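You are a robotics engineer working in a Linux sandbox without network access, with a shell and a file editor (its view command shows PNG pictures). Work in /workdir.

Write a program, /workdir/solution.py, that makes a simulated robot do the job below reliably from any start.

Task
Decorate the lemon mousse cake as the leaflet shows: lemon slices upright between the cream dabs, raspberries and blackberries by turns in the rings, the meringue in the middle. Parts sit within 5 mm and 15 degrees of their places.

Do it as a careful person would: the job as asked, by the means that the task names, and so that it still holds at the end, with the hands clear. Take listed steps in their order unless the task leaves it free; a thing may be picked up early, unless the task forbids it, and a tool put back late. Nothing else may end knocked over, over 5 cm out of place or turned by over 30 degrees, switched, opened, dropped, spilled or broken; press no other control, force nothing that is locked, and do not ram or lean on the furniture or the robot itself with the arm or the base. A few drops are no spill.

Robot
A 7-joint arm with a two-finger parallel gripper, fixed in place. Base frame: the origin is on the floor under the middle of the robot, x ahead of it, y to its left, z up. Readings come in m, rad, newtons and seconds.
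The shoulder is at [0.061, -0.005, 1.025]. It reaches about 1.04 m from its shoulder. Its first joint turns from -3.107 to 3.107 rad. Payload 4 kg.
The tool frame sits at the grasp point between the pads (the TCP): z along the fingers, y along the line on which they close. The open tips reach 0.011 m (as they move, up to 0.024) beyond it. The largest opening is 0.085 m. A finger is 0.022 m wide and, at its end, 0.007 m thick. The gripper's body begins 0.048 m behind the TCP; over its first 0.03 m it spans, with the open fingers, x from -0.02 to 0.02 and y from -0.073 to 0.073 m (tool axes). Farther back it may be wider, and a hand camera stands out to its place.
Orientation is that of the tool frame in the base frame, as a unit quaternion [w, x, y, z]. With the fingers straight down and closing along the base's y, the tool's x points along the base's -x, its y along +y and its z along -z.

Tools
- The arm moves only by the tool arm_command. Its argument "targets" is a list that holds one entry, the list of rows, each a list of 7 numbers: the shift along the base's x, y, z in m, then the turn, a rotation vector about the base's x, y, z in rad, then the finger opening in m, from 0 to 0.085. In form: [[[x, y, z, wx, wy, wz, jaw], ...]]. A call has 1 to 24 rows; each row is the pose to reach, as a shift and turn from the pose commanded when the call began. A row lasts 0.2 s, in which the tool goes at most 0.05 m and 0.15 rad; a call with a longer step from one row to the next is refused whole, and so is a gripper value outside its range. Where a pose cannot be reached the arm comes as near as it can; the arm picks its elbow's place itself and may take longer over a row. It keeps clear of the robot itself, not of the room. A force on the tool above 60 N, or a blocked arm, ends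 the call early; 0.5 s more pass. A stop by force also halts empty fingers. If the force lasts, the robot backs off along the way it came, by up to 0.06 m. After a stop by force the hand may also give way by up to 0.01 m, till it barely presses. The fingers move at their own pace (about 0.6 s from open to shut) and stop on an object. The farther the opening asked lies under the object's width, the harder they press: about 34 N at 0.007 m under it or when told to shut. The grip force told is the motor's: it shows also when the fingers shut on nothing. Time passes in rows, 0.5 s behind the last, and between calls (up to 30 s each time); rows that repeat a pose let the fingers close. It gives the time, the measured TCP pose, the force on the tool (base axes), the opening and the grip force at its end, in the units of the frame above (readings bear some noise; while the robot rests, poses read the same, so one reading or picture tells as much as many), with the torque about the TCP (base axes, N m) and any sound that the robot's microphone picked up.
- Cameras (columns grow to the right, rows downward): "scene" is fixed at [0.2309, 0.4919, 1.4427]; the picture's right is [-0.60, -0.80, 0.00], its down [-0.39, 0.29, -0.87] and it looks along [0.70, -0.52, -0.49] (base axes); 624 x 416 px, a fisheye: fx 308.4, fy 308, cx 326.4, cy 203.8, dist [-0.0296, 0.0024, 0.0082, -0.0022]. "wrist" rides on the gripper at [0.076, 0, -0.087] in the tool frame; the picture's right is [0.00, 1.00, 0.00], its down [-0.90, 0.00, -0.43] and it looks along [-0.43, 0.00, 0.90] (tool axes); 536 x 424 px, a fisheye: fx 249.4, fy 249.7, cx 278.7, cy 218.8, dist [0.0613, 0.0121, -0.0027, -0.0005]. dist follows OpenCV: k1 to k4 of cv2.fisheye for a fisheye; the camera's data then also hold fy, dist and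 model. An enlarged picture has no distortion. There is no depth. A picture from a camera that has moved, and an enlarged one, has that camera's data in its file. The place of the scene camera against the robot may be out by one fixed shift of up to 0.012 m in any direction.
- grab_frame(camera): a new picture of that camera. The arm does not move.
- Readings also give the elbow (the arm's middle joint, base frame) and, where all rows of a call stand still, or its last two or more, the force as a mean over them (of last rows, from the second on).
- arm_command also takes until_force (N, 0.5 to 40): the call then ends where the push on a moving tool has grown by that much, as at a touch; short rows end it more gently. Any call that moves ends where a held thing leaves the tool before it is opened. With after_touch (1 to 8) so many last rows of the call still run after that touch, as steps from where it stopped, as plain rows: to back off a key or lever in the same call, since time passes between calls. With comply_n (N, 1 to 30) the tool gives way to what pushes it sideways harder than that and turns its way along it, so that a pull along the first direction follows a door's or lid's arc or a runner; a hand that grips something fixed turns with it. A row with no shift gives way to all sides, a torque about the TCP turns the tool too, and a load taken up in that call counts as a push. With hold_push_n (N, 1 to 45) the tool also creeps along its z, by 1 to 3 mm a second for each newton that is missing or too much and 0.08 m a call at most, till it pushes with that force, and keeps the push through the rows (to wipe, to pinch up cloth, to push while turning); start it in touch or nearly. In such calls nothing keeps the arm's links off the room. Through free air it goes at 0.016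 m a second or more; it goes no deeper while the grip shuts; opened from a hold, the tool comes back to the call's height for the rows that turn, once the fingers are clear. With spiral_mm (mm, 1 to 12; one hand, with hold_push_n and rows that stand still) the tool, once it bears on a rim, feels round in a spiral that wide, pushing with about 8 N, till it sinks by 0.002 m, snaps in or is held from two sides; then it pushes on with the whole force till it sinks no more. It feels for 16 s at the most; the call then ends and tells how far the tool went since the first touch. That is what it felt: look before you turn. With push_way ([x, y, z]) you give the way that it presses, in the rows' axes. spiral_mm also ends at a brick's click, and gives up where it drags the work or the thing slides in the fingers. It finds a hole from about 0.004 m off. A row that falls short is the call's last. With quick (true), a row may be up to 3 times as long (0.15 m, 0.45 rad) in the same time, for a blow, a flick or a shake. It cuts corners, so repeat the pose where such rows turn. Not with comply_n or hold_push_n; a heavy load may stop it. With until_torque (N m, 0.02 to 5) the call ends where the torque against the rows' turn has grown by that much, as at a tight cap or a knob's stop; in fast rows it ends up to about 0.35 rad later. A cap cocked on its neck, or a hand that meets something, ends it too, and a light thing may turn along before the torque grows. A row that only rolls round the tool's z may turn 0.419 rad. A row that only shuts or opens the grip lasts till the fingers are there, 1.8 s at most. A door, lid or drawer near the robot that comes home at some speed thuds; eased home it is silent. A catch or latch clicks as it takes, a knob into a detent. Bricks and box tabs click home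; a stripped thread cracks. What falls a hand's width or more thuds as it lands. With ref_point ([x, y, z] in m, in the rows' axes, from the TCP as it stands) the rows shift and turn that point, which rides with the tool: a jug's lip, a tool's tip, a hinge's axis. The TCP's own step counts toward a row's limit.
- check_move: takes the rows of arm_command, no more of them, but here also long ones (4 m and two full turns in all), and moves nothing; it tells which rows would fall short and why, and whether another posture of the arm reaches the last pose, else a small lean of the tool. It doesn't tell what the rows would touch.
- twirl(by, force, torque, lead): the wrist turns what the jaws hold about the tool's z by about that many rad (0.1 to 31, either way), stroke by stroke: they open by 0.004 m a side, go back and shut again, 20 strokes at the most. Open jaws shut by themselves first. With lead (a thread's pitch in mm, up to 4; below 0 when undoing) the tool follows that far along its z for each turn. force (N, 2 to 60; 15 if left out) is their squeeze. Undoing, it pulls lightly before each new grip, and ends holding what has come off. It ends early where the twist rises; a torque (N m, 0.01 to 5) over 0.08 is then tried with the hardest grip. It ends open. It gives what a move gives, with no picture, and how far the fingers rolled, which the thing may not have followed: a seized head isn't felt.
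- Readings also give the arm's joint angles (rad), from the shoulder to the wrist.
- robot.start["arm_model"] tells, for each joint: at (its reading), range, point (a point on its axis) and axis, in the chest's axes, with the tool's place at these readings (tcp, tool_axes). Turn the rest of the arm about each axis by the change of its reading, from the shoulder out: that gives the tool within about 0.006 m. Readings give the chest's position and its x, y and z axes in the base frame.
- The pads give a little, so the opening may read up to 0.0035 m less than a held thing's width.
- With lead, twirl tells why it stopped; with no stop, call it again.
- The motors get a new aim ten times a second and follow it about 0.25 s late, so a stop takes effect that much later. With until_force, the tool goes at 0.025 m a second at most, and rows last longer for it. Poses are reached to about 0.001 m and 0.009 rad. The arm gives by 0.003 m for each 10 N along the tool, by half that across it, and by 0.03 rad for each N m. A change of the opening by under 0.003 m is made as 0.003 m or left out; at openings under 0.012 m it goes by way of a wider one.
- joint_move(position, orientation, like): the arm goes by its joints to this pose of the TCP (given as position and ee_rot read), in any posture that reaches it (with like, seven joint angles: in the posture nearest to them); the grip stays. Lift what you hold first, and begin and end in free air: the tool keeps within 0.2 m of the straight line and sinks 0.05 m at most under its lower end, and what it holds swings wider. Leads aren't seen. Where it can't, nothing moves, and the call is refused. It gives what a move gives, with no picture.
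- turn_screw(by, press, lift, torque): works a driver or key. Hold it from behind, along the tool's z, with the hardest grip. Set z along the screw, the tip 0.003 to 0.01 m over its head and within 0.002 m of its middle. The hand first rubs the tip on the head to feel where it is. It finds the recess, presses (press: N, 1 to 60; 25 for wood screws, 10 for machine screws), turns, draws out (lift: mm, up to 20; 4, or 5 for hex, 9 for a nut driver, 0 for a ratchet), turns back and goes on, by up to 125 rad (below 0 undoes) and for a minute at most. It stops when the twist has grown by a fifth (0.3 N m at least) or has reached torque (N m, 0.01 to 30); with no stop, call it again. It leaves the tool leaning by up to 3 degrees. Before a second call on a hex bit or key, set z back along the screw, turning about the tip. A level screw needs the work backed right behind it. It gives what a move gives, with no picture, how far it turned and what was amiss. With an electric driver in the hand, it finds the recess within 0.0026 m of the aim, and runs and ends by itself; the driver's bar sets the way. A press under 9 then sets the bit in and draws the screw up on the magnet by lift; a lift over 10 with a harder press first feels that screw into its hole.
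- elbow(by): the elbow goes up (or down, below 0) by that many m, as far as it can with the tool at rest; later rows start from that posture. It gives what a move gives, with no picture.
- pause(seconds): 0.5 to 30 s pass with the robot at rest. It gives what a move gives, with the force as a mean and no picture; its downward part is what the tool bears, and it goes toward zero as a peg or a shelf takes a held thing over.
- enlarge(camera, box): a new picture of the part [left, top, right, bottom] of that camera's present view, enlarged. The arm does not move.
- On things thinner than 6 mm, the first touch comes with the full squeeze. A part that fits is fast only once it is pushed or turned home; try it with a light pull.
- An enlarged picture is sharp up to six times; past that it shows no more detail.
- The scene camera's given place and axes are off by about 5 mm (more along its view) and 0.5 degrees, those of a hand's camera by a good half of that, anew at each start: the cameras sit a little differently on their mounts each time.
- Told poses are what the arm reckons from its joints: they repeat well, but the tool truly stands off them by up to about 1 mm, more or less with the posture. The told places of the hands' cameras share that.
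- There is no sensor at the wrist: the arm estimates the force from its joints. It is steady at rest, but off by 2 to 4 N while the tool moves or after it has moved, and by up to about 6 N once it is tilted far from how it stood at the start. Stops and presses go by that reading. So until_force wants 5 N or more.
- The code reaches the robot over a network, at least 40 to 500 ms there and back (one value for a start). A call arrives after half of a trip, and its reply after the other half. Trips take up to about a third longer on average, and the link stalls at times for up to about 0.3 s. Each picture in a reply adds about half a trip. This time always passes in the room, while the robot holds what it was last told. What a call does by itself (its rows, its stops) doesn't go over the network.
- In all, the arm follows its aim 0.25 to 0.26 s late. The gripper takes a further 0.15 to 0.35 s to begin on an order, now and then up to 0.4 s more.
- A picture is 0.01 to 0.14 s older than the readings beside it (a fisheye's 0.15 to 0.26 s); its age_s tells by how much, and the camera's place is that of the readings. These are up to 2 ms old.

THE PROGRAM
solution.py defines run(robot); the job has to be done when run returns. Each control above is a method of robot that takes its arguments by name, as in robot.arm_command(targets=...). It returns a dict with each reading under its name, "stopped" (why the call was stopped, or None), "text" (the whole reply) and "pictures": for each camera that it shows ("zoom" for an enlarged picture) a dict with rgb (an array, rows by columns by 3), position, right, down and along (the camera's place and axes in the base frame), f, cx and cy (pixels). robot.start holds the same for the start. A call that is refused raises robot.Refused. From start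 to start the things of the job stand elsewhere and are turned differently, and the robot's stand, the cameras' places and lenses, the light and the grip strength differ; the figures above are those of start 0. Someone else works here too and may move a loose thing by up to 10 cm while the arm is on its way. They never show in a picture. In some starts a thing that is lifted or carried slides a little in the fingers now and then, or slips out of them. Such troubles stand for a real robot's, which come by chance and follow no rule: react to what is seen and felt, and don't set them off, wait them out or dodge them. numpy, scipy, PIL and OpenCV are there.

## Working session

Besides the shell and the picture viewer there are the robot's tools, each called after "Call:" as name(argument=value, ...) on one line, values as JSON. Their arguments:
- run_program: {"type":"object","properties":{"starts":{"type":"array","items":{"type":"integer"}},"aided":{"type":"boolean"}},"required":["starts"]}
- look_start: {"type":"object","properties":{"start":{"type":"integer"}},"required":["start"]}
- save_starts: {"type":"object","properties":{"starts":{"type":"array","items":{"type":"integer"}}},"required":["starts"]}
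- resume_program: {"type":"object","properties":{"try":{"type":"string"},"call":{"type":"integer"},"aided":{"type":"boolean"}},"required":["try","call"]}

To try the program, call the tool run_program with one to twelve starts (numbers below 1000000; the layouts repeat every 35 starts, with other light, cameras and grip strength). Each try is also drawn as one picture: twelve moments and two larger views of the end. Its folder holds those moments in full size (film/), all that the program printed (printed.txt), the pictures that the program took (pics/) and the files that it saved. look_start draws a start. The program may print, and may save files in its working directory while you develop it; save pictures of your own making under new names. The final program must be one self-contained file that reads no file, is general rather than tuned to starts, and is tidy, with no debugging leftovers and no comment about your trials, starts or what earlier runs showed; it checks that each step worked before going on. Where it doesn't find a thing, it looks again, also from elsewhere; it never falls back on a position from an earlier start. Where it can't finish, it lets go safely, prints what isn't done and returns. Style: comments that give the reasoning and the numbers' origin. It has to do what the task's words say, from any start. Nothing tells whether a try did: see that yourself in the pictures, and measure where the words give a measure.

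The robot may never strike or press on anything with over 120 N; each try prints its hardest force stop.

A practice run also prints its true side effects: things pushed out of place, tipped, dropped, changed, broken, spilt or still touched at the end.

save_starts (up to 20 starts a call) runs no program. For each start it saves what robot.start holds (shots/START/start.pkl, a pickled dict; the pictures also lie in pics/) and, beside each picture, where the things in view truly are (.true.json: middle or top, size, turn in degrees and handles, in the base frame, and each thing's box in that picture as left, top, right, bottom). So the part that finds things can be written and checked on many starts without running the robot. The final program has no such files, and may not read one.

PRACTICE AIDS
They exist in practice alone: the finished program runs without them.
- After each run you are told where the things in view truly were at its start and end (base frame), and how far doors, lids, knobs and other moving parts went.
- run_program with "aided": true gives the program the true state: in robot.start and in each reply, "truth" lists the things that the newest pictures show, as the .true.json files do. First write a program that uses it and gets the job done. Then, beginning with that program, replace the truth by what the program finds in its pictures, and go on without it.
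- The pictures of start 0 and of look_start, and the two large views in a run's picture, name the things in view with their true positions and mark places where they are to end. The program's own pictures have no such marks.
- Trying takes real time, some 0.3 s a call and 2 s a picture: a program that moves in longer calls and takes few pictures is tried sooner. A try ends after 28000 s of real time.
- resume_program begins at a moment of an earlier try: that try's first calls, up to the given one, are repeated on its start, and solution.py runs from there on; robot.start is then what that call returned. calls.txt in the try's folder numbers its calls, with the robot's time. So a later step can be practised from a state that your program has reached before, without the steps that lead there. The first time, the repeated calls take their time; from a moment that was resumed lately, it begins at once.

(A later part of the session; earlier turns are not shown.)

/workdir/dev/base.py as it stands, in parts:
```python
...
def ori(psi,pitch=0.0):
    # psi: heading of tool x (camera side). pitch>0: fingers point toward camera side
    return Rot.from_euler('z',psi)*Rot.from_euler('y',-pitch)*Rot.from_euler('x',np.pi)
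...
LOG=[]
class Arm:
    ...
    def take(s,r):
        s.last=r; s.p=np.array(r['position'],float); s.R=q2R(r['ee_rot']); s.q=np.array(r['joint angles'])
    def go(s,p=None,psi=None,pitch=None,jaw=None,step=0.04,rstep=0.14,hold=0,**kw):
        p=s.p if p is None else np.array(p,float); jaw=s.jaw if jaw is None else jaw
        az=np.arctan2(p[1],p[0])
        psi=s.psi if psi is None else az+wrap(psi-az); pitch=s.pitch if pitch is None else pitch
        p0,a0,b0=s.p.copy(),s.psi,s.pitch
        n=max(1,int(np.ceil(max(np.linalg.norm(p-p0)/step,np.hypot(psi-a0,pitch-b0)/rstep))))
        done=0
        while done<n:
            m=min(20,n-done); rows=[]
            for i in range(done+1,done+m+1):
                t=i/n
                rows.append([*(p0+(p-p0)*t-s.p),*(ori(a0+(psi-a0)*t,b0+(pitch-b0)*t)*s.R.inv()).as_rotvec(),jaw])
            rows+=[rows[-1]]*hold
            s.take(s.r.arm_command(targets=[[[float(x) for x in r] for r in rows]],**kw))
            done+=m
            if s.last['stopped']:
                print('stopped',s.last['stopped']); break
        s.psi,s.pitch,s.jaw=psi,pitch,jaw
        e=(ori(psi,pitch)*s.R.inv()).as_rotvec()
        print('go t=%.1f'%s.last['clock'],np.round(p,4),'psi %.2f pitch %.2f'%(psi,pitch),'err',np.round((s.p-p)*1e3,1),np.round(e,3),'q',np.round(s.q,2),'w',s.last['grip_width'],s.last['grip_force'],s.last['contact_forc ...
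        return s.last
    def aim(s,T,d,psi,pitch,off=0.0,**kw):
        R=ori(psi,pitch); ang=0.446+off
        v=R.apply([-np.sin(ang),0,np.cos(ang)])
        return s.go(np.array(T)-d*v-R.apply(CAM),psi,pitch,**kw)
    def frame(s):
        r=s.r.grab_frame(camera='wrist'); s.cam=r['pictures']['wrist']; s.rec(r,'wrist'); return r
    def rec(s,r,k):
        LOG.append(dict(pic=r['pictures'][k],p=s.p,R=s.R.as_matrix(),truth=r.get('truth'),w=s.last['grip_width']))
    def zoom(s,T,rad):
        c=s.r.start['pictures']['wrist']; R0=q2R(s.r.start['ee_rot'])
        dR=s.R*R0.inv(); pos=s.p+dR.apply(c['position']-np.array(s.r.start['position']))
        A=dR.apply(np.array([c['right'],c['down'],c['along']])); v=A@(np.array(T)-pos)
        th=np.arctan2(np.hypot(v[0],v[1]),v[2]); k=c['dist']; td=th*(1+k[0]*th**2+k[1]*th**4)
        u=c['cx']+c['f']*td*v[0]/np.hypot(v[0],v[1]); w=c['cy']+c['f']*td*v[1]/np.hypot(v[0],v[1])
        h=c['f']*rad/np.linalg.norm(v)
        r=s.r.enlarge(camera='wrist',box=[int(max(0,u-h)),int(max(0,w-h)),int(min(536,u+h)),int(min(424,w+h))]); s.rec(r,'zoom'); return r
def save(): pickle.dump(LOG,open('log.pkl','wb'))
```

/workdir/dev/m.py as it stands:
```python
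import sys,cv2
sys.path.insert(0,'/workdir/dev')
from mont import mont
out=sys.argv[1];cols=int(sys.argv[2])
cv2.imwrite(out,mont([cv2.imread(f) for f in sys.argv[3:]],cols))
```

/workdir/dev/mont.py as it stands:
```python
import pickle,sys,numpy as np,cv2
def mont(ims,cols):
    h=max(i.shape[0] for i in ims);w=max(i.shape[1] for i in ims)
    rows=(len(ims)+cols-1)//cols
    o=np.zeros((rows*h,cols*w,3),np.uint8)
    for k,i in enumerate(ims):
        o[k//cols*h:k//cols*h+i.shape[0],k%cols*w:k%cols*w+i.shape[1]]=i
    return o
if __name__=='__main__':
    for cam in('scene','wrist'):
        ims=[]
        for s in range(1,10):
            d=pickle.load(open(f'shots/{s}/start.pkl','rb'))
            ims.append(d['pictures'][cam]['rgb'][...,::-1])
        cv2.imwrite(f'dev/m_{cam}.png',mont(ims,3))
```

View /workdir/dev/a.png

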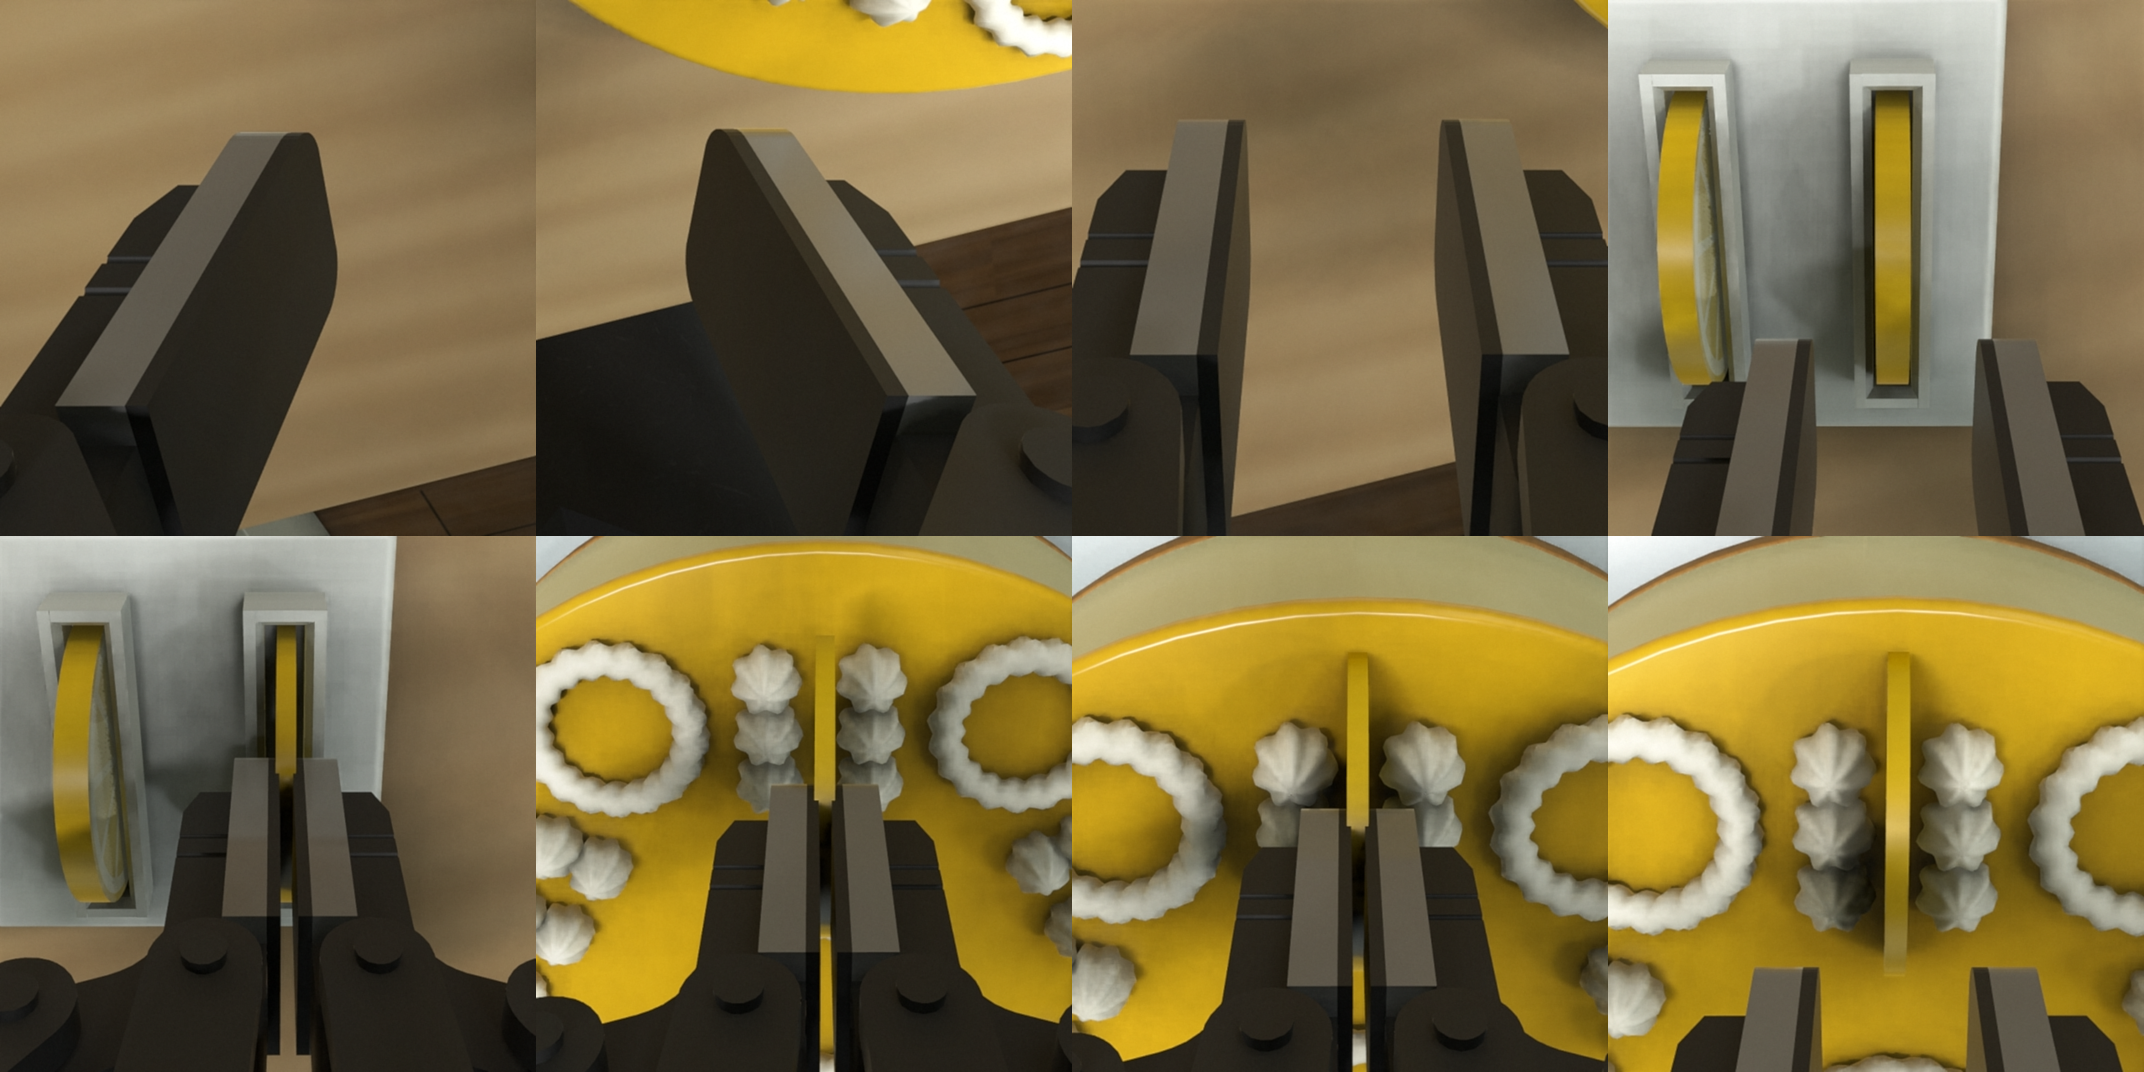

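```bash
cd /workdir; cat dev/base.py > solution.py; cat >> solution.py <<'E'
import io,contextlib
def quiet(f,*a,**k):
    with contextlib.redirect_stdout(io.StringIO()): return f(*a,**k)
def near(a,T):
    r=a.zoom(T,0.025)
    th=[t for t in r['truth'] if 'cake' not in t['name']]
    t=min(th,key=lambda t:np.linalg.norm(np.array(t['centre'])-T)); print('   truth',t['name'][:5],t['centre'],t['yaw'],t['tilt'])
def grip(a,j,n=3):
    r=a.r.arm_command(targets=[[[0,0,0,0,0,0,j]]]); a.jaw=j
    o=[(r['grip_width'],r['grip_force'])]; st=r['stopped']
    for i in range(n):
        r=a.r.pause(seconds=0.5); o.append((r['grip_width'],r['grip_force']))
    a.take(r); print('  jaw',j,o,st)
def run(robot):
    a=Arm(robot)
    quiet(a.go,[0.4,0.25,1.0],np.pi/4,0)
    quiet(a.go,[0.4,0.45,0.9],np.radians(26),0)
    for j in (0.02,0.0045,0.02,0.005,0.02,0.0055,0.019,0.03,0.019,0.03,0.0188,0.03,0.0186,0.03,0.0184): grip(a,j,1)
    for S,j in (([0.375,0.536],0.0056),([0.361,0.564],0.0052),([0.347,0.592],0.0048),([0.333,0.62],0.0044),([0.32,0.648],0.004)):
        S=np.array([*S,0.76])
        quiet(a.go,[*S[:2],0.82],jaw=0.016,hold=2)
        quiet(a.go,[*S[:2],0.787],step=0.01,hold=2)
        grip(a,j); quiet(a.go,[*S[:2],0.792],hold=2); near(a,S); quiet(a.go,[*S[:2],0.787],hold=2); grip(a,0.016,0); near(a,S); quiet(a.go,[*S[:2],0.82])
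    quiet(a.go,[*S[:2],0.9])
    for B,h,jaws in (([0.521,0.175],0.74,[0.0198,0.0194,0.019,0.0186,0.0182]),([0.684,0.079],0.74,[0.0198,0.0194,0.019,0.0186,0.0182,0.0178,0.0174]),([0.733,0.175],0.748,[0.031,0.0305,0.030,0.0295,0.029,0.0285])):
        B=np.array([*B,h+0.01])
        quiet(a.go,[*B[:2],0.85],np.pi/4,jaw=jaws[0]+0.014); quiet(a.go,[*B[:2],0.82],hold=2)
        quiet(a.go,[*B[:2],h+0.007+0.024],step=0.01,hold=2); near(a,B)
        for j in jaws: grip(a,j); grip(a,j+0.005,0)
        near(a,B); grip(a,j+0.01,0)
        quiet(a.go,[*B[:2],0.85],step=0.02)
    save()
E
```

```text
(no output)
```

Call:
run_program(starts=[0], aided=true)

```text
start 0: the program ran to its end; ended at 247 s after 205 calls; force stops 0; side effects: none; picture: runs/007_start0/film.png
truly, at the start (base frame, m): lemon mousse cake middle [0.505, 0.387, 0.784], turned -46.0 degrees; lemon slice middle [0.375, 0.536, 0.76], turned -154.0 degrees; lemon slice middle [0.361, 0.564, 0.76], turned -154.0 degrees; lemon slice middle [0.347, 0.592, 0.76], turned -154.0 degrees; lemon slice middle [0.333, 0.62, 0.76], turned -154.0 degrees; lemon slice middle [0.32, 0.648, 0.76], turned -154.0 degrees; lemon slice middle [0.306, 0.675, 0.76], turned -154.0 degrees; raspberry middle [0.59, 0.274, 0.749], turned -100.0 degrees; blackberry middle [0.763, 0.095, 0.75], turned -134.0 degrees; raspberry middle [0.684, 0.079, 0.751], turned -63.0 degrees; blackberry middle [0.521, 0.175, 0.753], turned -17.0 degrees; blackberry middle [0.661, 0.223, 0.761], turned 16.0 degrees; toasted meringue middle [0.733, 0.175, 0.764], turned 135.0 degrees
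truly, at the end (base frame, m): lemon mousse cake middle [0.505, 0.387, 0.784], turned -46.0 degrees; lemon slice middle [0.375, 0.537, 0.76], turned -154.0 degrees; lemon slice middle [0.36, 0.564, 0.76], turned -154.0 degrees; lemon slice middle [0.346, 0.592, 0.76], turned -154.0 degrees; lemon slice middle [0.333, 0.62, 0.76], turned -154.0 degrees; lemon slice middle [0.32, 0.648, 0.76], turned -154.0 degrees; lemon slice middle [0.306, 0.675, 0.76], turned -154.0 degrees; raspberry middle [0.59, 0.274, 0.749], turned -100.0 degrees; blackberry middle [0.763, 0.095, 0.75], turned -134.0 degrees; raspberry middle [0.684, 0.08, 0.751], turned -62.0 degrees; blackberry middle [0.52, 0.175, 0.753], turned -17.0 degrees; raspberry middle [0.816, 0.168, 0.751], turned 141.0 degrees; blackberry middle [0.661, 0.223, 0.761], turned 16.0 degrees; toasted meringue middle [0.732, 0.176, 0.764], turned 135.0 degrees; china berry board middle [0.684, 0.189, 0.744], turned -45.0 degrees; striped tea towel middle [1.025, 0.205, 0.763], its own corners [[1.048, 0.182, 0.741], [1.061, 0.325, 0.749], [0.984, 0.242, 0.779], [0.978, 0.032, 0.741]], 21% lying open
), (0.0199, 0.3), (0.0199, 0.3), (0.0199, 0.3)] None
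  jaw 0.024800000000000003 [(0.0252, 0.1)] None
  jaw 0.0194 [(0.0196, 1.0), (0.0196, 0.7), (0.0196, 1.2), (0.0196, 0.7)] None
  jaw 0.0244 [(0.0244, 0.0)] None
  jaw 0.019 [(0.0196, 1.2), (0.0196, 0.9), (0.0196, 0.9), (0.0196, 0.7)] None
  jaw 0.024 [(0.0236, 0.0)] None
  jaw 0.0186 [(0.0192, 1.7), (0.0196, 1.7), (0.0196, 2.0), (0.0196, 2.1)] None
  jaw 0.0236 [(0.024, 0.1)] None
  jaw 0.0182 [(0.0192, 2.4), (0.0192, 2.4), (0.0192, 2.7), (0.0192, 2.5)] None
  jaw 0.023200000000000002 [(0.0228, 0.0)] None
   truth black [0.52, 0.175, 0.753] -17.0 0
  jaw 0.028200000000000003 [(0.0281, 0.0)] None
   truth raspb [0.684, 0.079, 0.751] -63.0 0
  jaw 0.0198 [(0.0199, 0.4), (0.0199, 0.6), (0.0199, 0.2), (0.0199, 0.4)] None
  jaw 0.024800000000000003 [(0.0252, 0.1)] None
  jaw 0.0194 [(0.0196, 1.4), (0.0196, 1.0), (0.0196, 1.4), (0.0196, 0.7)] None
  jaw 0.0244 [(0.0244, 0.0)] None
  jaw 0.019 [(0.0196, 1.0), (0.0196, 0.8), (0.0196, 0.8), (0.0196, 1.5)] None
  jaw 0.024 [(0.0236, 0.1)] None
  jaw 0.0186 [(0.0196, 1.6), (0.0196, 1.4), (0.0196, 1.4), (0.0196, 1.6)] None
  jaw 0.0236 [(0.024, 0.0)] None
  jaw 0.0182 [(0.0192, 2.7), (0.0192, 2.2), (0.0192, 1.9), (0.0192, 2.6)] None
  jaw 0.023200000000000002 [(0.0228, 0.1)] None
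  jaw 0.0178 [(0.0192, 3.0), (0.0192, 3.3), (0.0192, 2.1), (0.0192, 2.7)] None
  jaw 0.0228 [(0.0228, 0.0)] None
  jaw 0.0174 [(0.0271, 0.1), (0.018, 0.9), (0.018, 0.9), (0.018, 1.3)] stopped in row 1: the held thing left the tool; the commanded pose is now the measured one
  jaw 0.0224 [(0.0228, 0.1)] None
   truth raspb [0.684, 0.08, 0.751] -62.0 0
  jaw 0.0274 [(0.0276, 0.1)] None
   truth toast [0.733, 0.175, 0.764] 135.0 0
  jaw 0.031 [(0.0312, 0.4), (0.0312, 0.1), (0.0312, 1.0), (0.0312, 0.0)] None
  jaw 0.036 [(0.036, 0.0)] None
  jaw 0.0305 [(0.0312, 0.0), (0.0312, 0.2), (0.0312, 0.3), (0.0312, 0.2)] None
  jaw 0.0355 [(0.036, 0.1)] None
  jaw 0.03 [(0.0307, 1.4), (0.0307, 2.3), (0.0307, 2.1), (0.0307, 1.7)] None
  jaw 0.034999999999999996 [(0.0355, 0.1)] None
  jaw 0.0295 [(0.0307, 2.5), (0.0307, 2.2), (0.0307, 2.7), (0.0307, 2.6)] None
  jaw 0.034499999999999996 [(0.0343, 0.1)] None
  jaw 0.029 [(0.0295, 13.7), (0.0304, 3.4), (0.0304, 3.3), (0.0304, 3.0)] None
  jaw 0.034 [(0.034, 0.1)] None
  jaw 0.0285 [(0.0304, 5.6), (0.0304, 5.4), (0.0304, 5.1), (0.0304, 5.2)] None
  jaw 0.0335 [(0.0336, 0.1)] None
   truth toast [0.732, 0.176, 0.764] 135.0 0
  jaw 0.0385 [(0.0389, 0.1)] None
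```

```bash
cd /workdir; cat runs/007_start0/printed.txt | grep -v "jaw 0.016\|jaw 0.02[3-9]\|jaw 0.03[3-9]"; cd runs/007_start0/pics;  python3 /workdir/dev/m.py /workdir/dev/a.png 6 $(ls *zoom.png | sed -n '2p;4p;6p;8p;10p;11,16p'); python3 -c "
import cv2; a=cv2.imread('/workdir/dev/a.png'); cv2.imwrite('/workdir/dev/a.png',cv2.resize(a,None,fx=.55,fy=.55,interpolation=cv2.INTER_AREA))"
```

```text
  jaw 0.02 [(0.0199, 0.1), (0.0199, 0.1)] None
  jaw 0.0045 [(0.0036, 0.1), (0.0036, 0.1)] None
  jaw 0.02 [(0.0196, 0.2), (0.0196, 0.1)] None
  jaw 0.005 [(0.0056, 0.0), (0.0056, 0.0)] None
  jaw 0.02 [(0.0196, 0.0), (0.0196, 0.0)] None
  jaw 0.0055 [(0.0053, 0.1), (0.0053, 0.1)] None
  jaw 0.019 [(0.0192, 0.1), (0.0192, 0.0)] None
  jaw 0.03 [(0.03, 0.1), (0.03, 0.0)] None
  jaw 0.019 [(0.0192, 0.0), (0.0192, 0.0)] None
  jaw 0.03 [(0.03, 0.1), (0.03, 0.0)] None
  jaw 0.0188 [(0.0192, 0.1), (0.0192, 0.1)] None
  jaw 0.03 [(0.03, 0.0), (0.03, 0.0)] None
  jaw 0.0186 [(0.018, 0.1), (0.018, 0.0)] None
  jaw 0.03 [(0.03, 0.0), (0.03, 0.1)] None
  jaw 0.0184 [(0.018, 0.0), (0.018, 0.0)] None
  jaw 0.0056 [(0.0065, 0.1), (0.0065, 0.1), (0.0065, 0.1), (0.0065, 0.0)] None
   truth lemon [0.375, 0.536, 0.76] -154.0 0
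   truth lemon [0.375, 0.536, 0.76] -154.0 0
  jaw 0.0052 [(0.0048, 2.9), (0.0048, 1.8), (0.0048, 2.2), (0.0048, 1.9)] None
   truth lemon [0.36, 0.564, 0.765] -154.0 0
   truth lemon [0.36, 0.564, 0.76] -154.0 0
  jaw 0.0048 [(0.0048, 4.4), (0.0048, 4.3), (0.0048, 4.7), (0.0048, 4.9)] None
   truth lemon [0.347, 0.592, 0.766] -154.0 1
   truth lemon [0.347, 0.591, 0.76] -154.0 0
  jaw 0.0044 [(0.0048, 4.7), (0.0048, 4.6), (0.0048, 4.7), (0.0048, 4.5)] None
   truth lemon [0.333, 0.62, 0.765] -154.0 1
   truth lemon [0.333, 0.62, 0.76] -154.0 0
  jaw 0.004 [(0.0048, 5.1), (0.0048, 4.9), (0.0048, 4.7), (0.0048, 4.9)] None
   truth lemon [0.32, 0.648, 0.765] -154.0 1
   truth lemon [0.32, 0.648, 0.76] -154.0 0
   truth black [0.521, 0.175, 0.753] -17.0 0
  jaw 0.0198 [(0.0199, 1.1), (0.0199, 0.3), (0.0199, 0.3), (0.0199, 0.3)] None
  jaw 0.0194 [(0.0196, 1.0), (0.0196, 0.7), (0.0196, 1.2), (0.0196, 0.7)] None
  jaw 0.019 [(0.0196, 1.2), (0.0196, 0.9), (0.0196, 0.9), (0.0196, 0.7)] None
  jaw 0.0186 [(0.0192, 1.7), (0.0196, 1.7), (0.0196, 2.0), (0.0196, 2.1)] None
  jaw 0.0182 [(0.0192, 2.4), (0.0192, 2.4), (0.0192, 2.7), (0.0192, 2.5)] None
   truth black [0.52, 0.175, 0.753] -17.0 0
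   truth raspb [0.684, 0.079, 0.751] -63.0 0
  jaw 0.0198 [(0.0199, 0.4), (0.0199, 0.6), (0.0199, 0.2), (0.0199, 0.4)] None
  jaw 0.0194 [(0.0196, 1.4), (0.0196, 1.0), (0.0196, 1.4), (0.0196, 0.7)] None
  jaw 0.019 [(0.0196, 1.0), (0.0196, 0.8), (0.0196, 0.8), (0.0196, 1.5)] None
  jaw 0.0186 [(0.0196, 1.6), (0.0196, 1.4), (0.0196, 1.4), (0.0196, 1.6)] None
  jaw 0.0182 [(0.0192, 2.7), (0.0192, 2.2), (0.0192, 1.9), (0.0192, 2.6)] None
  jaw 0.0178 [(0.0192, 3.0), (0.0192, 3.3), (0.0192, 2.1), (0.0192, 2.7)] None
  jaw 0.0228 [(0.0228, 0.0)] None
  jaw 0.0174 [(0.0271, 0.1), (0.018, 0.9), (0.018, 0.9), (0.018, 1.3)] stopped in row 1: the held thing left the tool; the commanded pose is now the measured one
  jaw 0.0224 [(0.0228, 0.1)] None
   truth raspb [0.684, 0.08, 0.751] -62.0 0
   truth toast [0.733, 0.175, 0.764] 135.0 0
  jaw 0.031 [(0.0312, 0.4), (0.0312, 0.1), (0.0312, 1.0), (0.0312, 0.0)] None
  jaw 0.0305 [(0.0312, 0.0), (0.0312, 0.2), (0.0312, 0.3), (0.0312, 0.2)] None
  jaw 0.03 [(0.0307, 1.4), (0.0307, 2.3), (0.0307, 2.1), (0.0307, 1.7)] None
   truth toast [0.732, 0.176, 0.764] 135.0 0
```

View /workdir/dev/a.png

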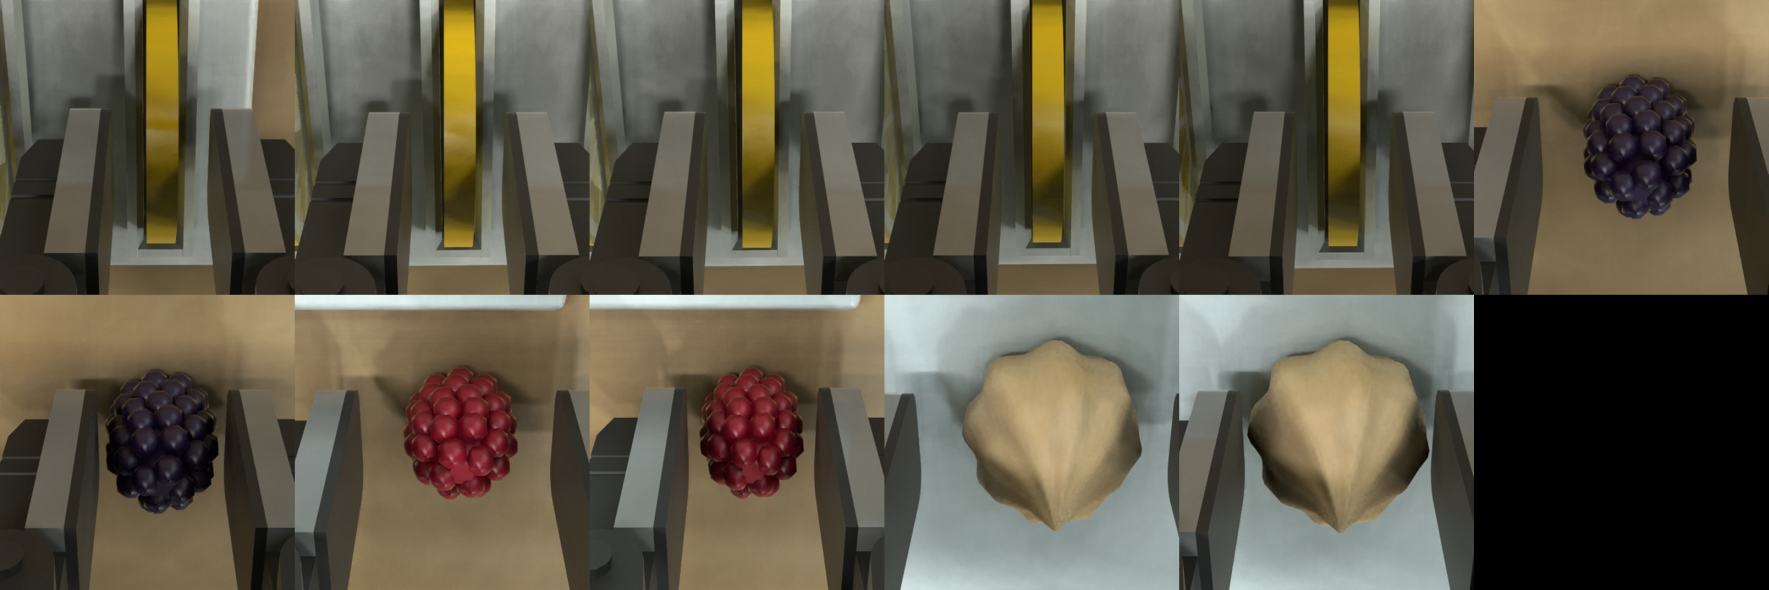

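```bash
cd /workdir; python3 - <<'E'
import pickle,numpy as np
np.set_printoptions(precision=2,suppress=True,linewidth=200)
for s in range(0,35,2):
    d=pickle.load(open(f'shots/{s}/start.pkl','rb')); c=d['pictures']['scene']
    print(s,c['position'],c['along'],np.array(d['joint angles']))
E
cat dev/base.py > solution.py; cat >> solution.py <<'E'
def szoom(a,T,rad):
    c=a.r.start['pictures']['scene']; v=np.array([c['right'],c['down'],c['along']])@(np.array(T)-c['position'])
    th=np.arctan2(np.hypot(v[0],v[1]),v[2]); k=c['dist']; td=th*(1+k[0]*th**2+k[1]*th**4)
    u=c['cx']+c['f']*td*v[0]/np.hypot(v[0],v[1]); w=c['cy']+c['f']*td*v[1]/np.hypot(v[0],v[1]); h=c['f']*rad/np.linalg.norm(v)
    r=a.r.enlarge(camera='scene',box=[int(max(0,u-h)),int(max(0,w-h)),int(min(624,u+h)),int(min(416,w+h))]); a.rec(r,'zoom')
def run(robot):
    a=Arm(robot); c=robot.start['pictures']['scene']
    P=np.array([0.62,0.22,1.02]); d=P-c['position']; h=np.arctan2(d[1],d[0])
    for psi,jaw in ((h+np.pi/2,0.03),(h,0.03),(h,0.085)):
        a.go(P,psi,0,jaw=jaw,hold=3); szoom(a,P+[0,0,0.09],0.15)
    r=robot.check_move(targets=[[[0,0,-0.1,0,0,0,0.08],[0.4,0,-0.1,0,0,0,0.08],[0,0,-0.1,0,0,2.5,0.08],[0,0,-0.1,0,0,5,0.08]]]); print(r)
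    r=robot.check_move(targets=[[[0,0,-0.1,0,0,0,0.08]]]); print(r)
    save()
E
```

```text
0 [0.23 0.49 1.44] [ 0.7  -0.52 -0.49] [ 0.23  0.31  0.53  1.45 -0.15  1.42 -2.85]
2 [0.4  0.5  1.44] [-0.26 -0.26 -0.93] [ 0.24  0.46  0.79  1.46 -0.33  1.36 -2.58]
4 [0.22 0.49 1.44] [-0.18 -0.54 -0.82] [ 1.56  0.38 -0.01  1.4   0.    1.36  1.57]
6 [0.06 0.65 1.28] [ 0.89  0.11 -0.44] [ 1.36  0.34 -0.08  1.42  0.02  1.38  1.71]
8 [0.4  0.49 1.44] [ 0.19 -0.39 -0.9 ] [ 2.24 -0.84  1.34  1.61  0.82  1.72  2.29]
10 [0.06 0.64 1.28] [ 0.63 -0.68 -0.38] [ 0.88  0.18 -0.01  1.42  0.    1.54  2.25]
12 [0.23 0.65 1.44] [ 0.9  -0.14 -0.42] [-0.58  0.43 -1.13  1.54  0.39  1.42  2.57]
14 [0.06 0.64 1.29] [ 0.41 -0.86 -0.29] [ 1.65  0.36  0.07  1.4  -0.02  1.39  1.55]
16 [ 0.23 -0.64  1.44] [ 0.77  0.37 -0.52] [-0.12  0.52 -0.76  1.18  0.35  1.57  2.58]
18 [0.06 0.65 1.44] [ 0.69 -0.07 -0.72] [-0.02  0.3  -0.64  1.33  0.18  1.56  2.54]
20 [0.23 0.65 1.44] [ 0.55 -0.06 -0.83] [ 1.46  0.13 -0.03  1.51  0.    1.5   1.66]
22 [0.22 0.64 1.44] [-0.03 -0.42 -0.9 ] [ 0.27  0.38  0.59  1.48 -0.21  1.35 -2.81]
24 [ 0.41 -0.64  1.44] [ 0.79  0.5  -0.35] [ 0.    0.22  0.42  1.49 -0.09  1.45 -2.72]
26 [0.41 0.5  1.28] [ 0.59  0.01 -0.81] [ 0.47  0.45 -0.21  1.2   0.09  1.5   2.48]
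28 [0.23 0.5  1.28] [ 0.45 -0.17 -0.88] [ 0.93  0.27 -0.01  1.45  0.    1.42  2.2 ]
30 [0.22 0.5  1.28] [-0.03 -0.25 -0.97] [ 0.96  0.27 -0.01  1.45  0.    1.42  2.17]
32 [ 0.23 -0.49  1.44] [ 0.45  0.71 -0.54] [ 0.65  0.45 -0.07  1.17  0.03  1.52  2.42]
34 [0.05 0.64 1.44] [ 0.31 -0.33 -0.89] [ 0.29  0.46 -0.39  1.19  0.17  1.52  2.49]
```

Call:
run_program(starts=[5])

```text
start 5: the program ran to its end; ended at 17 s after 9 calls; force stops 0; side effects: none; picture: runs/008_start5/film.png
truly, at the start (base frame, m): lemon mousse cake middle [0.543, 0.237, 0.784], turned -45.0 degrees; lemon slice middle [0.352, 0.367, 0.76], turned -148.0 degrees; lemon slice middle [0.336, 0.393, 0.76], turned -148.0 degrees; lemon slice middle [0.319, 0.419, 0.76], turned -148.0 degrees; lemon slice middle [0.303, 0.446, 0.76], turned -148.0 degrees; lemon slice middle [0.286, 0.472, 0.76], turned -148.0 degrees; lemon slice middle [0.27, 0.498, 0.76], turned -148.0 degrees; raspberry middle [0.675, 0.042, 0.759], turned -114.0 degrees; blackberry middle [0.649, -0.02, 0.75], turned 140.0 degrees; raspberry middle [0.797, 0.045, 0.751], turned -118.0 degrees; blackberry middle [0.75, -0.045, 0.75], turned -134.0 degrees; raspberry middle [0.583, 0.047, 0.751], turned 91.0 degrees; blackberry middle [0.707, 0.083, 0.761], turned 104.0 degrees; toasted meringue middle [0.733, 0.033, 0.764], turned 135.0 degrees; china berry board middle [0.684, 0.048, 0.744], turned -45.0 degrees
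truly, at the end (base frame, m): lemon mousse cake middle [0.543, 0.237, 0.784], turned -45.0 degrees; lemon slice middle [0.352, 0.367, 0.76], turned -148.0 degrees; lemon slice middle [0.336, 0.393, 0.76], turned -148.0 degrees; lemon slice middle [0.319, 0.419, 0.76], turned -148.0 degrees; lemon slice middle [0.303, 0.446, 0.76], turned -148.0 degrees; lemon slice middle [0.286, 0.472, 0.76], turned -148.0 degrees; lemon slice middle [0.27, 0.498, 0.76], turned -148.0 degrees; raspberry middle [0.675, 0.042, 0.759], turned -114.0 degrees; blackberry middle [0.649, -0.02, 0.75], turned 140.0 degrees; raspberry middle [0.797, 0.045, 0.751], turned -118.0 degrees; blackberry middle [0.75, -0.045, 0.75], turned -134.0 degrees; raspberry middle [0.583, 0.047, 0.751], turned 91.0 degrees; blackberry middle [0.707, 0.083, 0.761], turned 104.0 degrees; toasted meringue middle [0.733, 0.033, 0.764], turned 135.0 degrees; china berry board middle [0.684, 0.048, 0.744], turned -45.0 degrees; cake leaflet middle [0.752, 0.487, 0.873], turned -44.0 degrees
go t=8.7 [0.62 0.22 1.02] psi 0.97 pitch 0.00 err [-0.4 -0.2 -0.3] [-0.002 -0.005  0.005] q [ 0.24  0.78 -0.35  0.81  0.24  1.58  0.47] w 0.03 0.1 [-0.9, -0.8, 2.5] []
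go t=13.0 [0.62 0.22 1.02] psi -0.60 pitch 0.00 err [0.1 0.3 0. ] [-0.003 -0.001 -0.01 ] q [ 0.36  0.75 -0.03  0.83  0.02  1.56 -0.97] w 0.03 0.1 [-0.7, -0.1, 2.1] []
go t=15.6 [0.62 0.22 1.02] psi -0.60 pitch 0.00 err [ 0.   0.5 -0.2] [0.005 0.003 0.002] q [ 0.35  0.75 -0.06  0.83  0.04  1.56 -1.  ] w 0.0852 0.1 [-1.9, -0.3, 2.0] []
{'stopped': None, 'text': 'would fall short: row 2, 3, 4 (row 2: joint 4 at its end (1 is at the shoulder); short by 0.288 m and 0.0 rad; another posture of the arm reaches the last pose)', 'would fall short': 'row 2, 3, 4 (row 2: joint 4 at its end (1 is at the shoulder); short by 0.288 m and 0.0 rad; another posture of the arm reaches the last pose)', 'pictures': {}}
{'stopped': None, 'text': 'every row is in reach', 'every row is in reach': '', 'pictures': {}}
```

```bash
cd /workdir; cat > dev/t2.py <<'E'
import pickle,numpy as np,cv2,sys
sys.path.insert(0,'dev')
from mont import mont
L=pickle.load(open('runs/008_start5/log.pkl','rb'))
ims=[]
for i,l in enumerate(L):
    c=l['pic']; res=0.0005
    h=np.arange(-0.15,0.15,res); v=np.arange(-0.24,0.06,res); H,V=np.meshgrid(h,v)
    ax=l['R'][:,0 if i==0 else 1]
    P=l['p']+H[...,None]*ax+V[...,None]*l['R'][:,2]-c['position']
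    u=c['cx']+c['f']*(P@c['right'])/(P@c['along']); w=c['cy']+c['f']*(P@c['down'])/(P@c['along'])
    o=cv2.remap(c['rgb'],u.astype('f4'),w.astype('f4'),cv2.INTER_LINEAR)[...,::-1].copy()
    o=(255*(o/255.)**0.6).astype('u1')
    for k in range(0,600,40):
        for j in range(0,600,40): cv2.circle(o,(k+20,j),1,(0,0,255),-1)
    cv2.circle(o,(300,480),4,(0,255,0),-1)
    print(l['R'].T@(c['position']-l['p']))
    ims.append(o)
cv2.imwrite('dev/a.png',mont(ims,3))
E
python3 dev/t2.py
```

```text
[-0.00253831 -0.47518605 -0.26423471]
[-0.47452825 -0.00493959 -0.26531069]
[-0.47234797  0.00221872 -0.26906341]
```

View /workdir/dev/a.png

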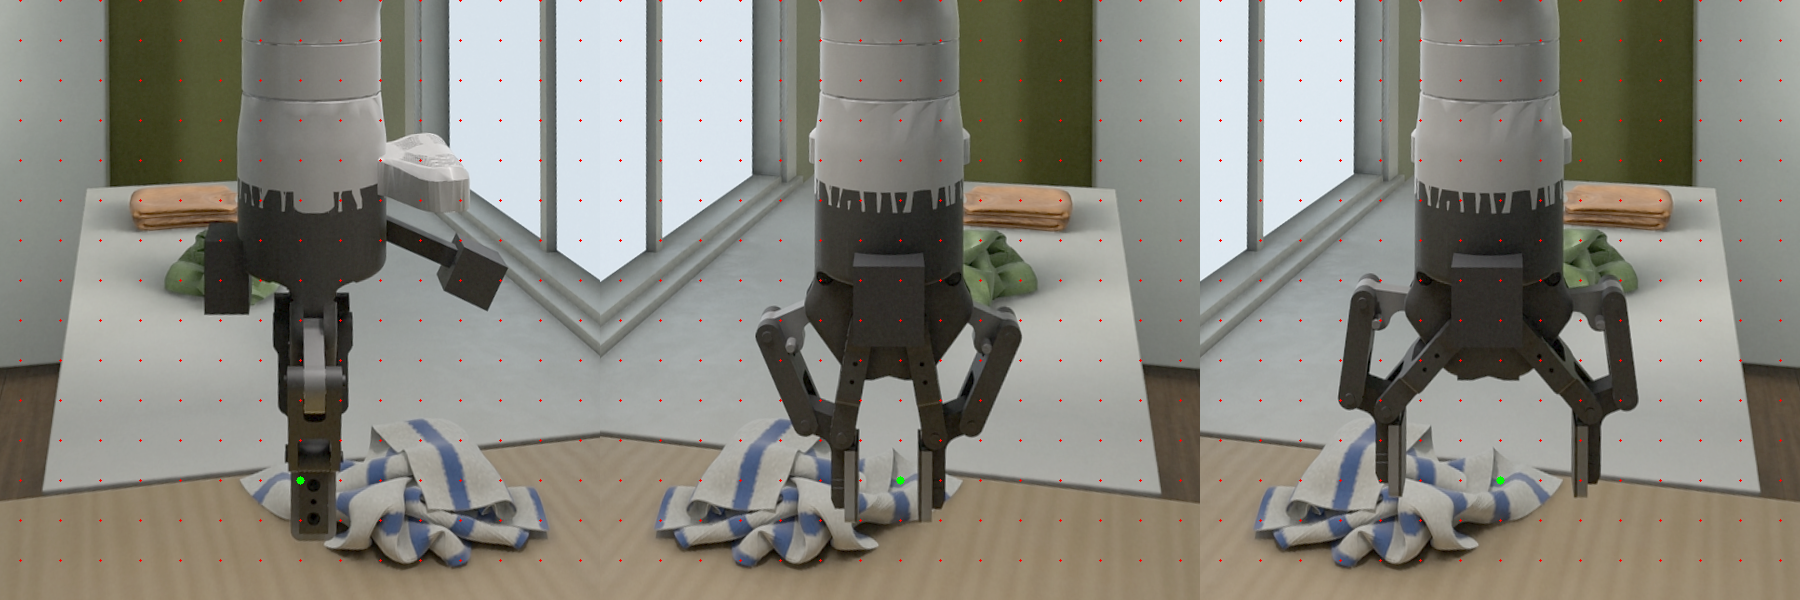

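```bash
cd /workdir; sed "s/^        print('go t=.*$/        pass/; s/print('stopped',s.last\['stopped'\])/say('   STOPPED',s.last['clock'],s.last['stopped'],s.last['text'][-200:].replace(chr(10),'|') if 'sound' in s.last['text'] else '')/" dev/base.py > solution.py; cat >> solution.py <<'E'
OUT=[]
def say(*a): OUT.append(' '.join(str(x) for x in a))
KNOWN={}
def tr(a,T,name,rad=0.04):
    r=a.zoom(T,rad)
    th=[t for t in r['truth'] if name in t['name'] and 'board' not in t['name'] and 'rack' not in t['name']]
    return min(th,key=lambda t:np.linalg.norm(np.array(t['centre'])-T)) if th else None
def rel(a,t):
    return (np.round(a.R.inv().apply(np.array(t['centre'])-a.p)*1e3,1),t['tilt']) if t else None
def carry(a,t,name,psi,pitch,jaw0,jaw,dz,T,psi2):
    P=np.array(t['centre']); R=ori(psi,pitch); off=R.apply([0,0,-0.024])+[0,0,dz]
    a.go([*(P+off)[:2],0.89],psi,pitch,jaw=jaw0); a.go(P+off+[0,0,0.05],hold=2)
    t2=tr(a,P,name); d=np.array(t2['centre'])-P
    if np.linalg.norm(d)>0.003: say('MOVED',name,P,t2,a.last['clock']); return
    a.go(P+off,step=0.012,hold=2); a.go(jaw=jaw); g=(a.last['grip_width'],a.last['grip_force']); r0=a.R.inv().apply(P-a.p)*1e3
    a.go([*a.p[:2],0.89],step=0.02); t1=tr(a,a.p+[0,0,-0.03],name); r1=rel(a,t1)
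    off2=ori(psi2,pitch).apply([0,0,-0.024])+[0,0,dz]
    a.go([*(T+off2)[:2],0.89],psi2,hold=2); t1=tr(a,a.p+[0,0,-0.03],name); r2=rel(a,t1); g2=(a.last['grip_width'],a.last['grip_force'])
    if g2[1]<0.4 and (r2 is None or np.linalg.norm(r2[0]-r0)>15):
        a.frame(); say('LOST',name,np.round(r0,1),r1,r2,t1,g,g2); a.go(jaw=jaw0); return
    sh=a.R.apply((r2[0]-r0)/1e3) if np.linalg.norm(r2[0]-r0)>1.5 else 0
    a.go(T+off2-sh+[0,0,0.012],step=0.012,hold=2); a.go(T+off2-sh+[0,0,0.0008],step=0.004,hold=2); f=a.last['contact_force']
    a.go(jaw=jaw0); a.go([*a.p[:2],0.89],step=0.02); t3=tr(a,T,name)
    say(name,'t',a.last['clock'],g,g2,np.round(r0,1),r1,r2,'f',f[2],'end',np.round((np.array(t3['centre'])-T)*1e3,1),t3['tilt'])
def run(robot):
  try:
    a=Arm(robot); az=0.65
    a.go([0.45*np.cos(az),0.45*np.sin(az),1.07],az,0)
    a.aim([0.6*np.cos(az),0.6*np.sin(az),0.74],0.45,az,0.3); th=a.frame()['truth']
    say([(t['name'],t['centre'],t['yaw']) for t in th if 'leaf' in t['name'] or 'board' in t['name'] or 'rack' in t['name']])
    def cake():
        c=[t for t in LOG[-1]['truth'] if 'mousse' in t['name']]
        if c:
            if KNOWN and np.linalg.norm(np.array(c[0]['centre'])-KNOWN['c']['centre'])>0.002: say('CAKE MOVED',c,a.last['clock'])
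            KNOWN['c']=c[0]
        return np.array([*KNOWN['c']['centre'][:2],0.818]),np.radians(KNOWN['c']['yaw'])
    C,cy=cake()
    for t in th:
        if 'meringue' in t['name']:
            z=np.arctan2(t['centre'][1],t['centre'][0]); carry(a,t,'meringue',z,0.45,0.042,0.0298,-0.005,C+[0,0,0.016],az)
    for k,t in enumerate([t for t in th if t['name']=='lemon slice']):
        C,cy=cake(); an=cy+k*np.pi/3; y=np.radians(t['yaw'])
        f=lambda y: y if np.cos(y-az)>0 else y+np.pi
        carry(a,t,'slice',f(y),0,0.016,0.0046,0.001,C+[0.067*np.cos(an),0.067*np.sin(an),0.0125],f(an))
    for k,t in enumerate([t for t in th if t['name'].endswith('berry')]):
        if t['tilt']>5: continue
        C,cy=cake(); an=cy+np.pi/6+k*np.pi/3; z=np.arctan2(t['centre'][1],t['centre'][0]); r=np.hypot(*t['centre'][:2]); h=t['size'][2]/2
        if np.linalg.norm(np.array(t['centre'][:2])-C[:2])<0.18 or r>0.87: continue
        pit=0 if r<0.72 else 0.42
        carry(a,t,t['name'],z,pit,0.03,0.0186,0.007-h+0.011*np.sin(pit),C+[0.077*np.cos(an),0.077*np.sin(an),h],az)
  finally:
    save(); open('out.txt','w').write('\n'.join(OUT))
E
python3 - <<'E'
import pickle,numpy as np
np.set_printoptions(precision=4,suppress=True,linewidth=200)
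L=pickle.load(open('/workdir/runs/006_start0/log.pkl','rb'))
P=np.array([l['R'].T@(l['pic']['position']-l['p']) for l in L]);A=np.array([l['R'].T@l['pic']['along'] for l in L])
print(P.mean(0),P.std(0),A.mean(0),A.std(0))
E
```

```text
[ 0.0761  0.0014 -0.087 ] [0.0001 0.0001 0.0002] [-0.429  -0.0007  0.9033] [0.0006 0.0007 0.0003]
```

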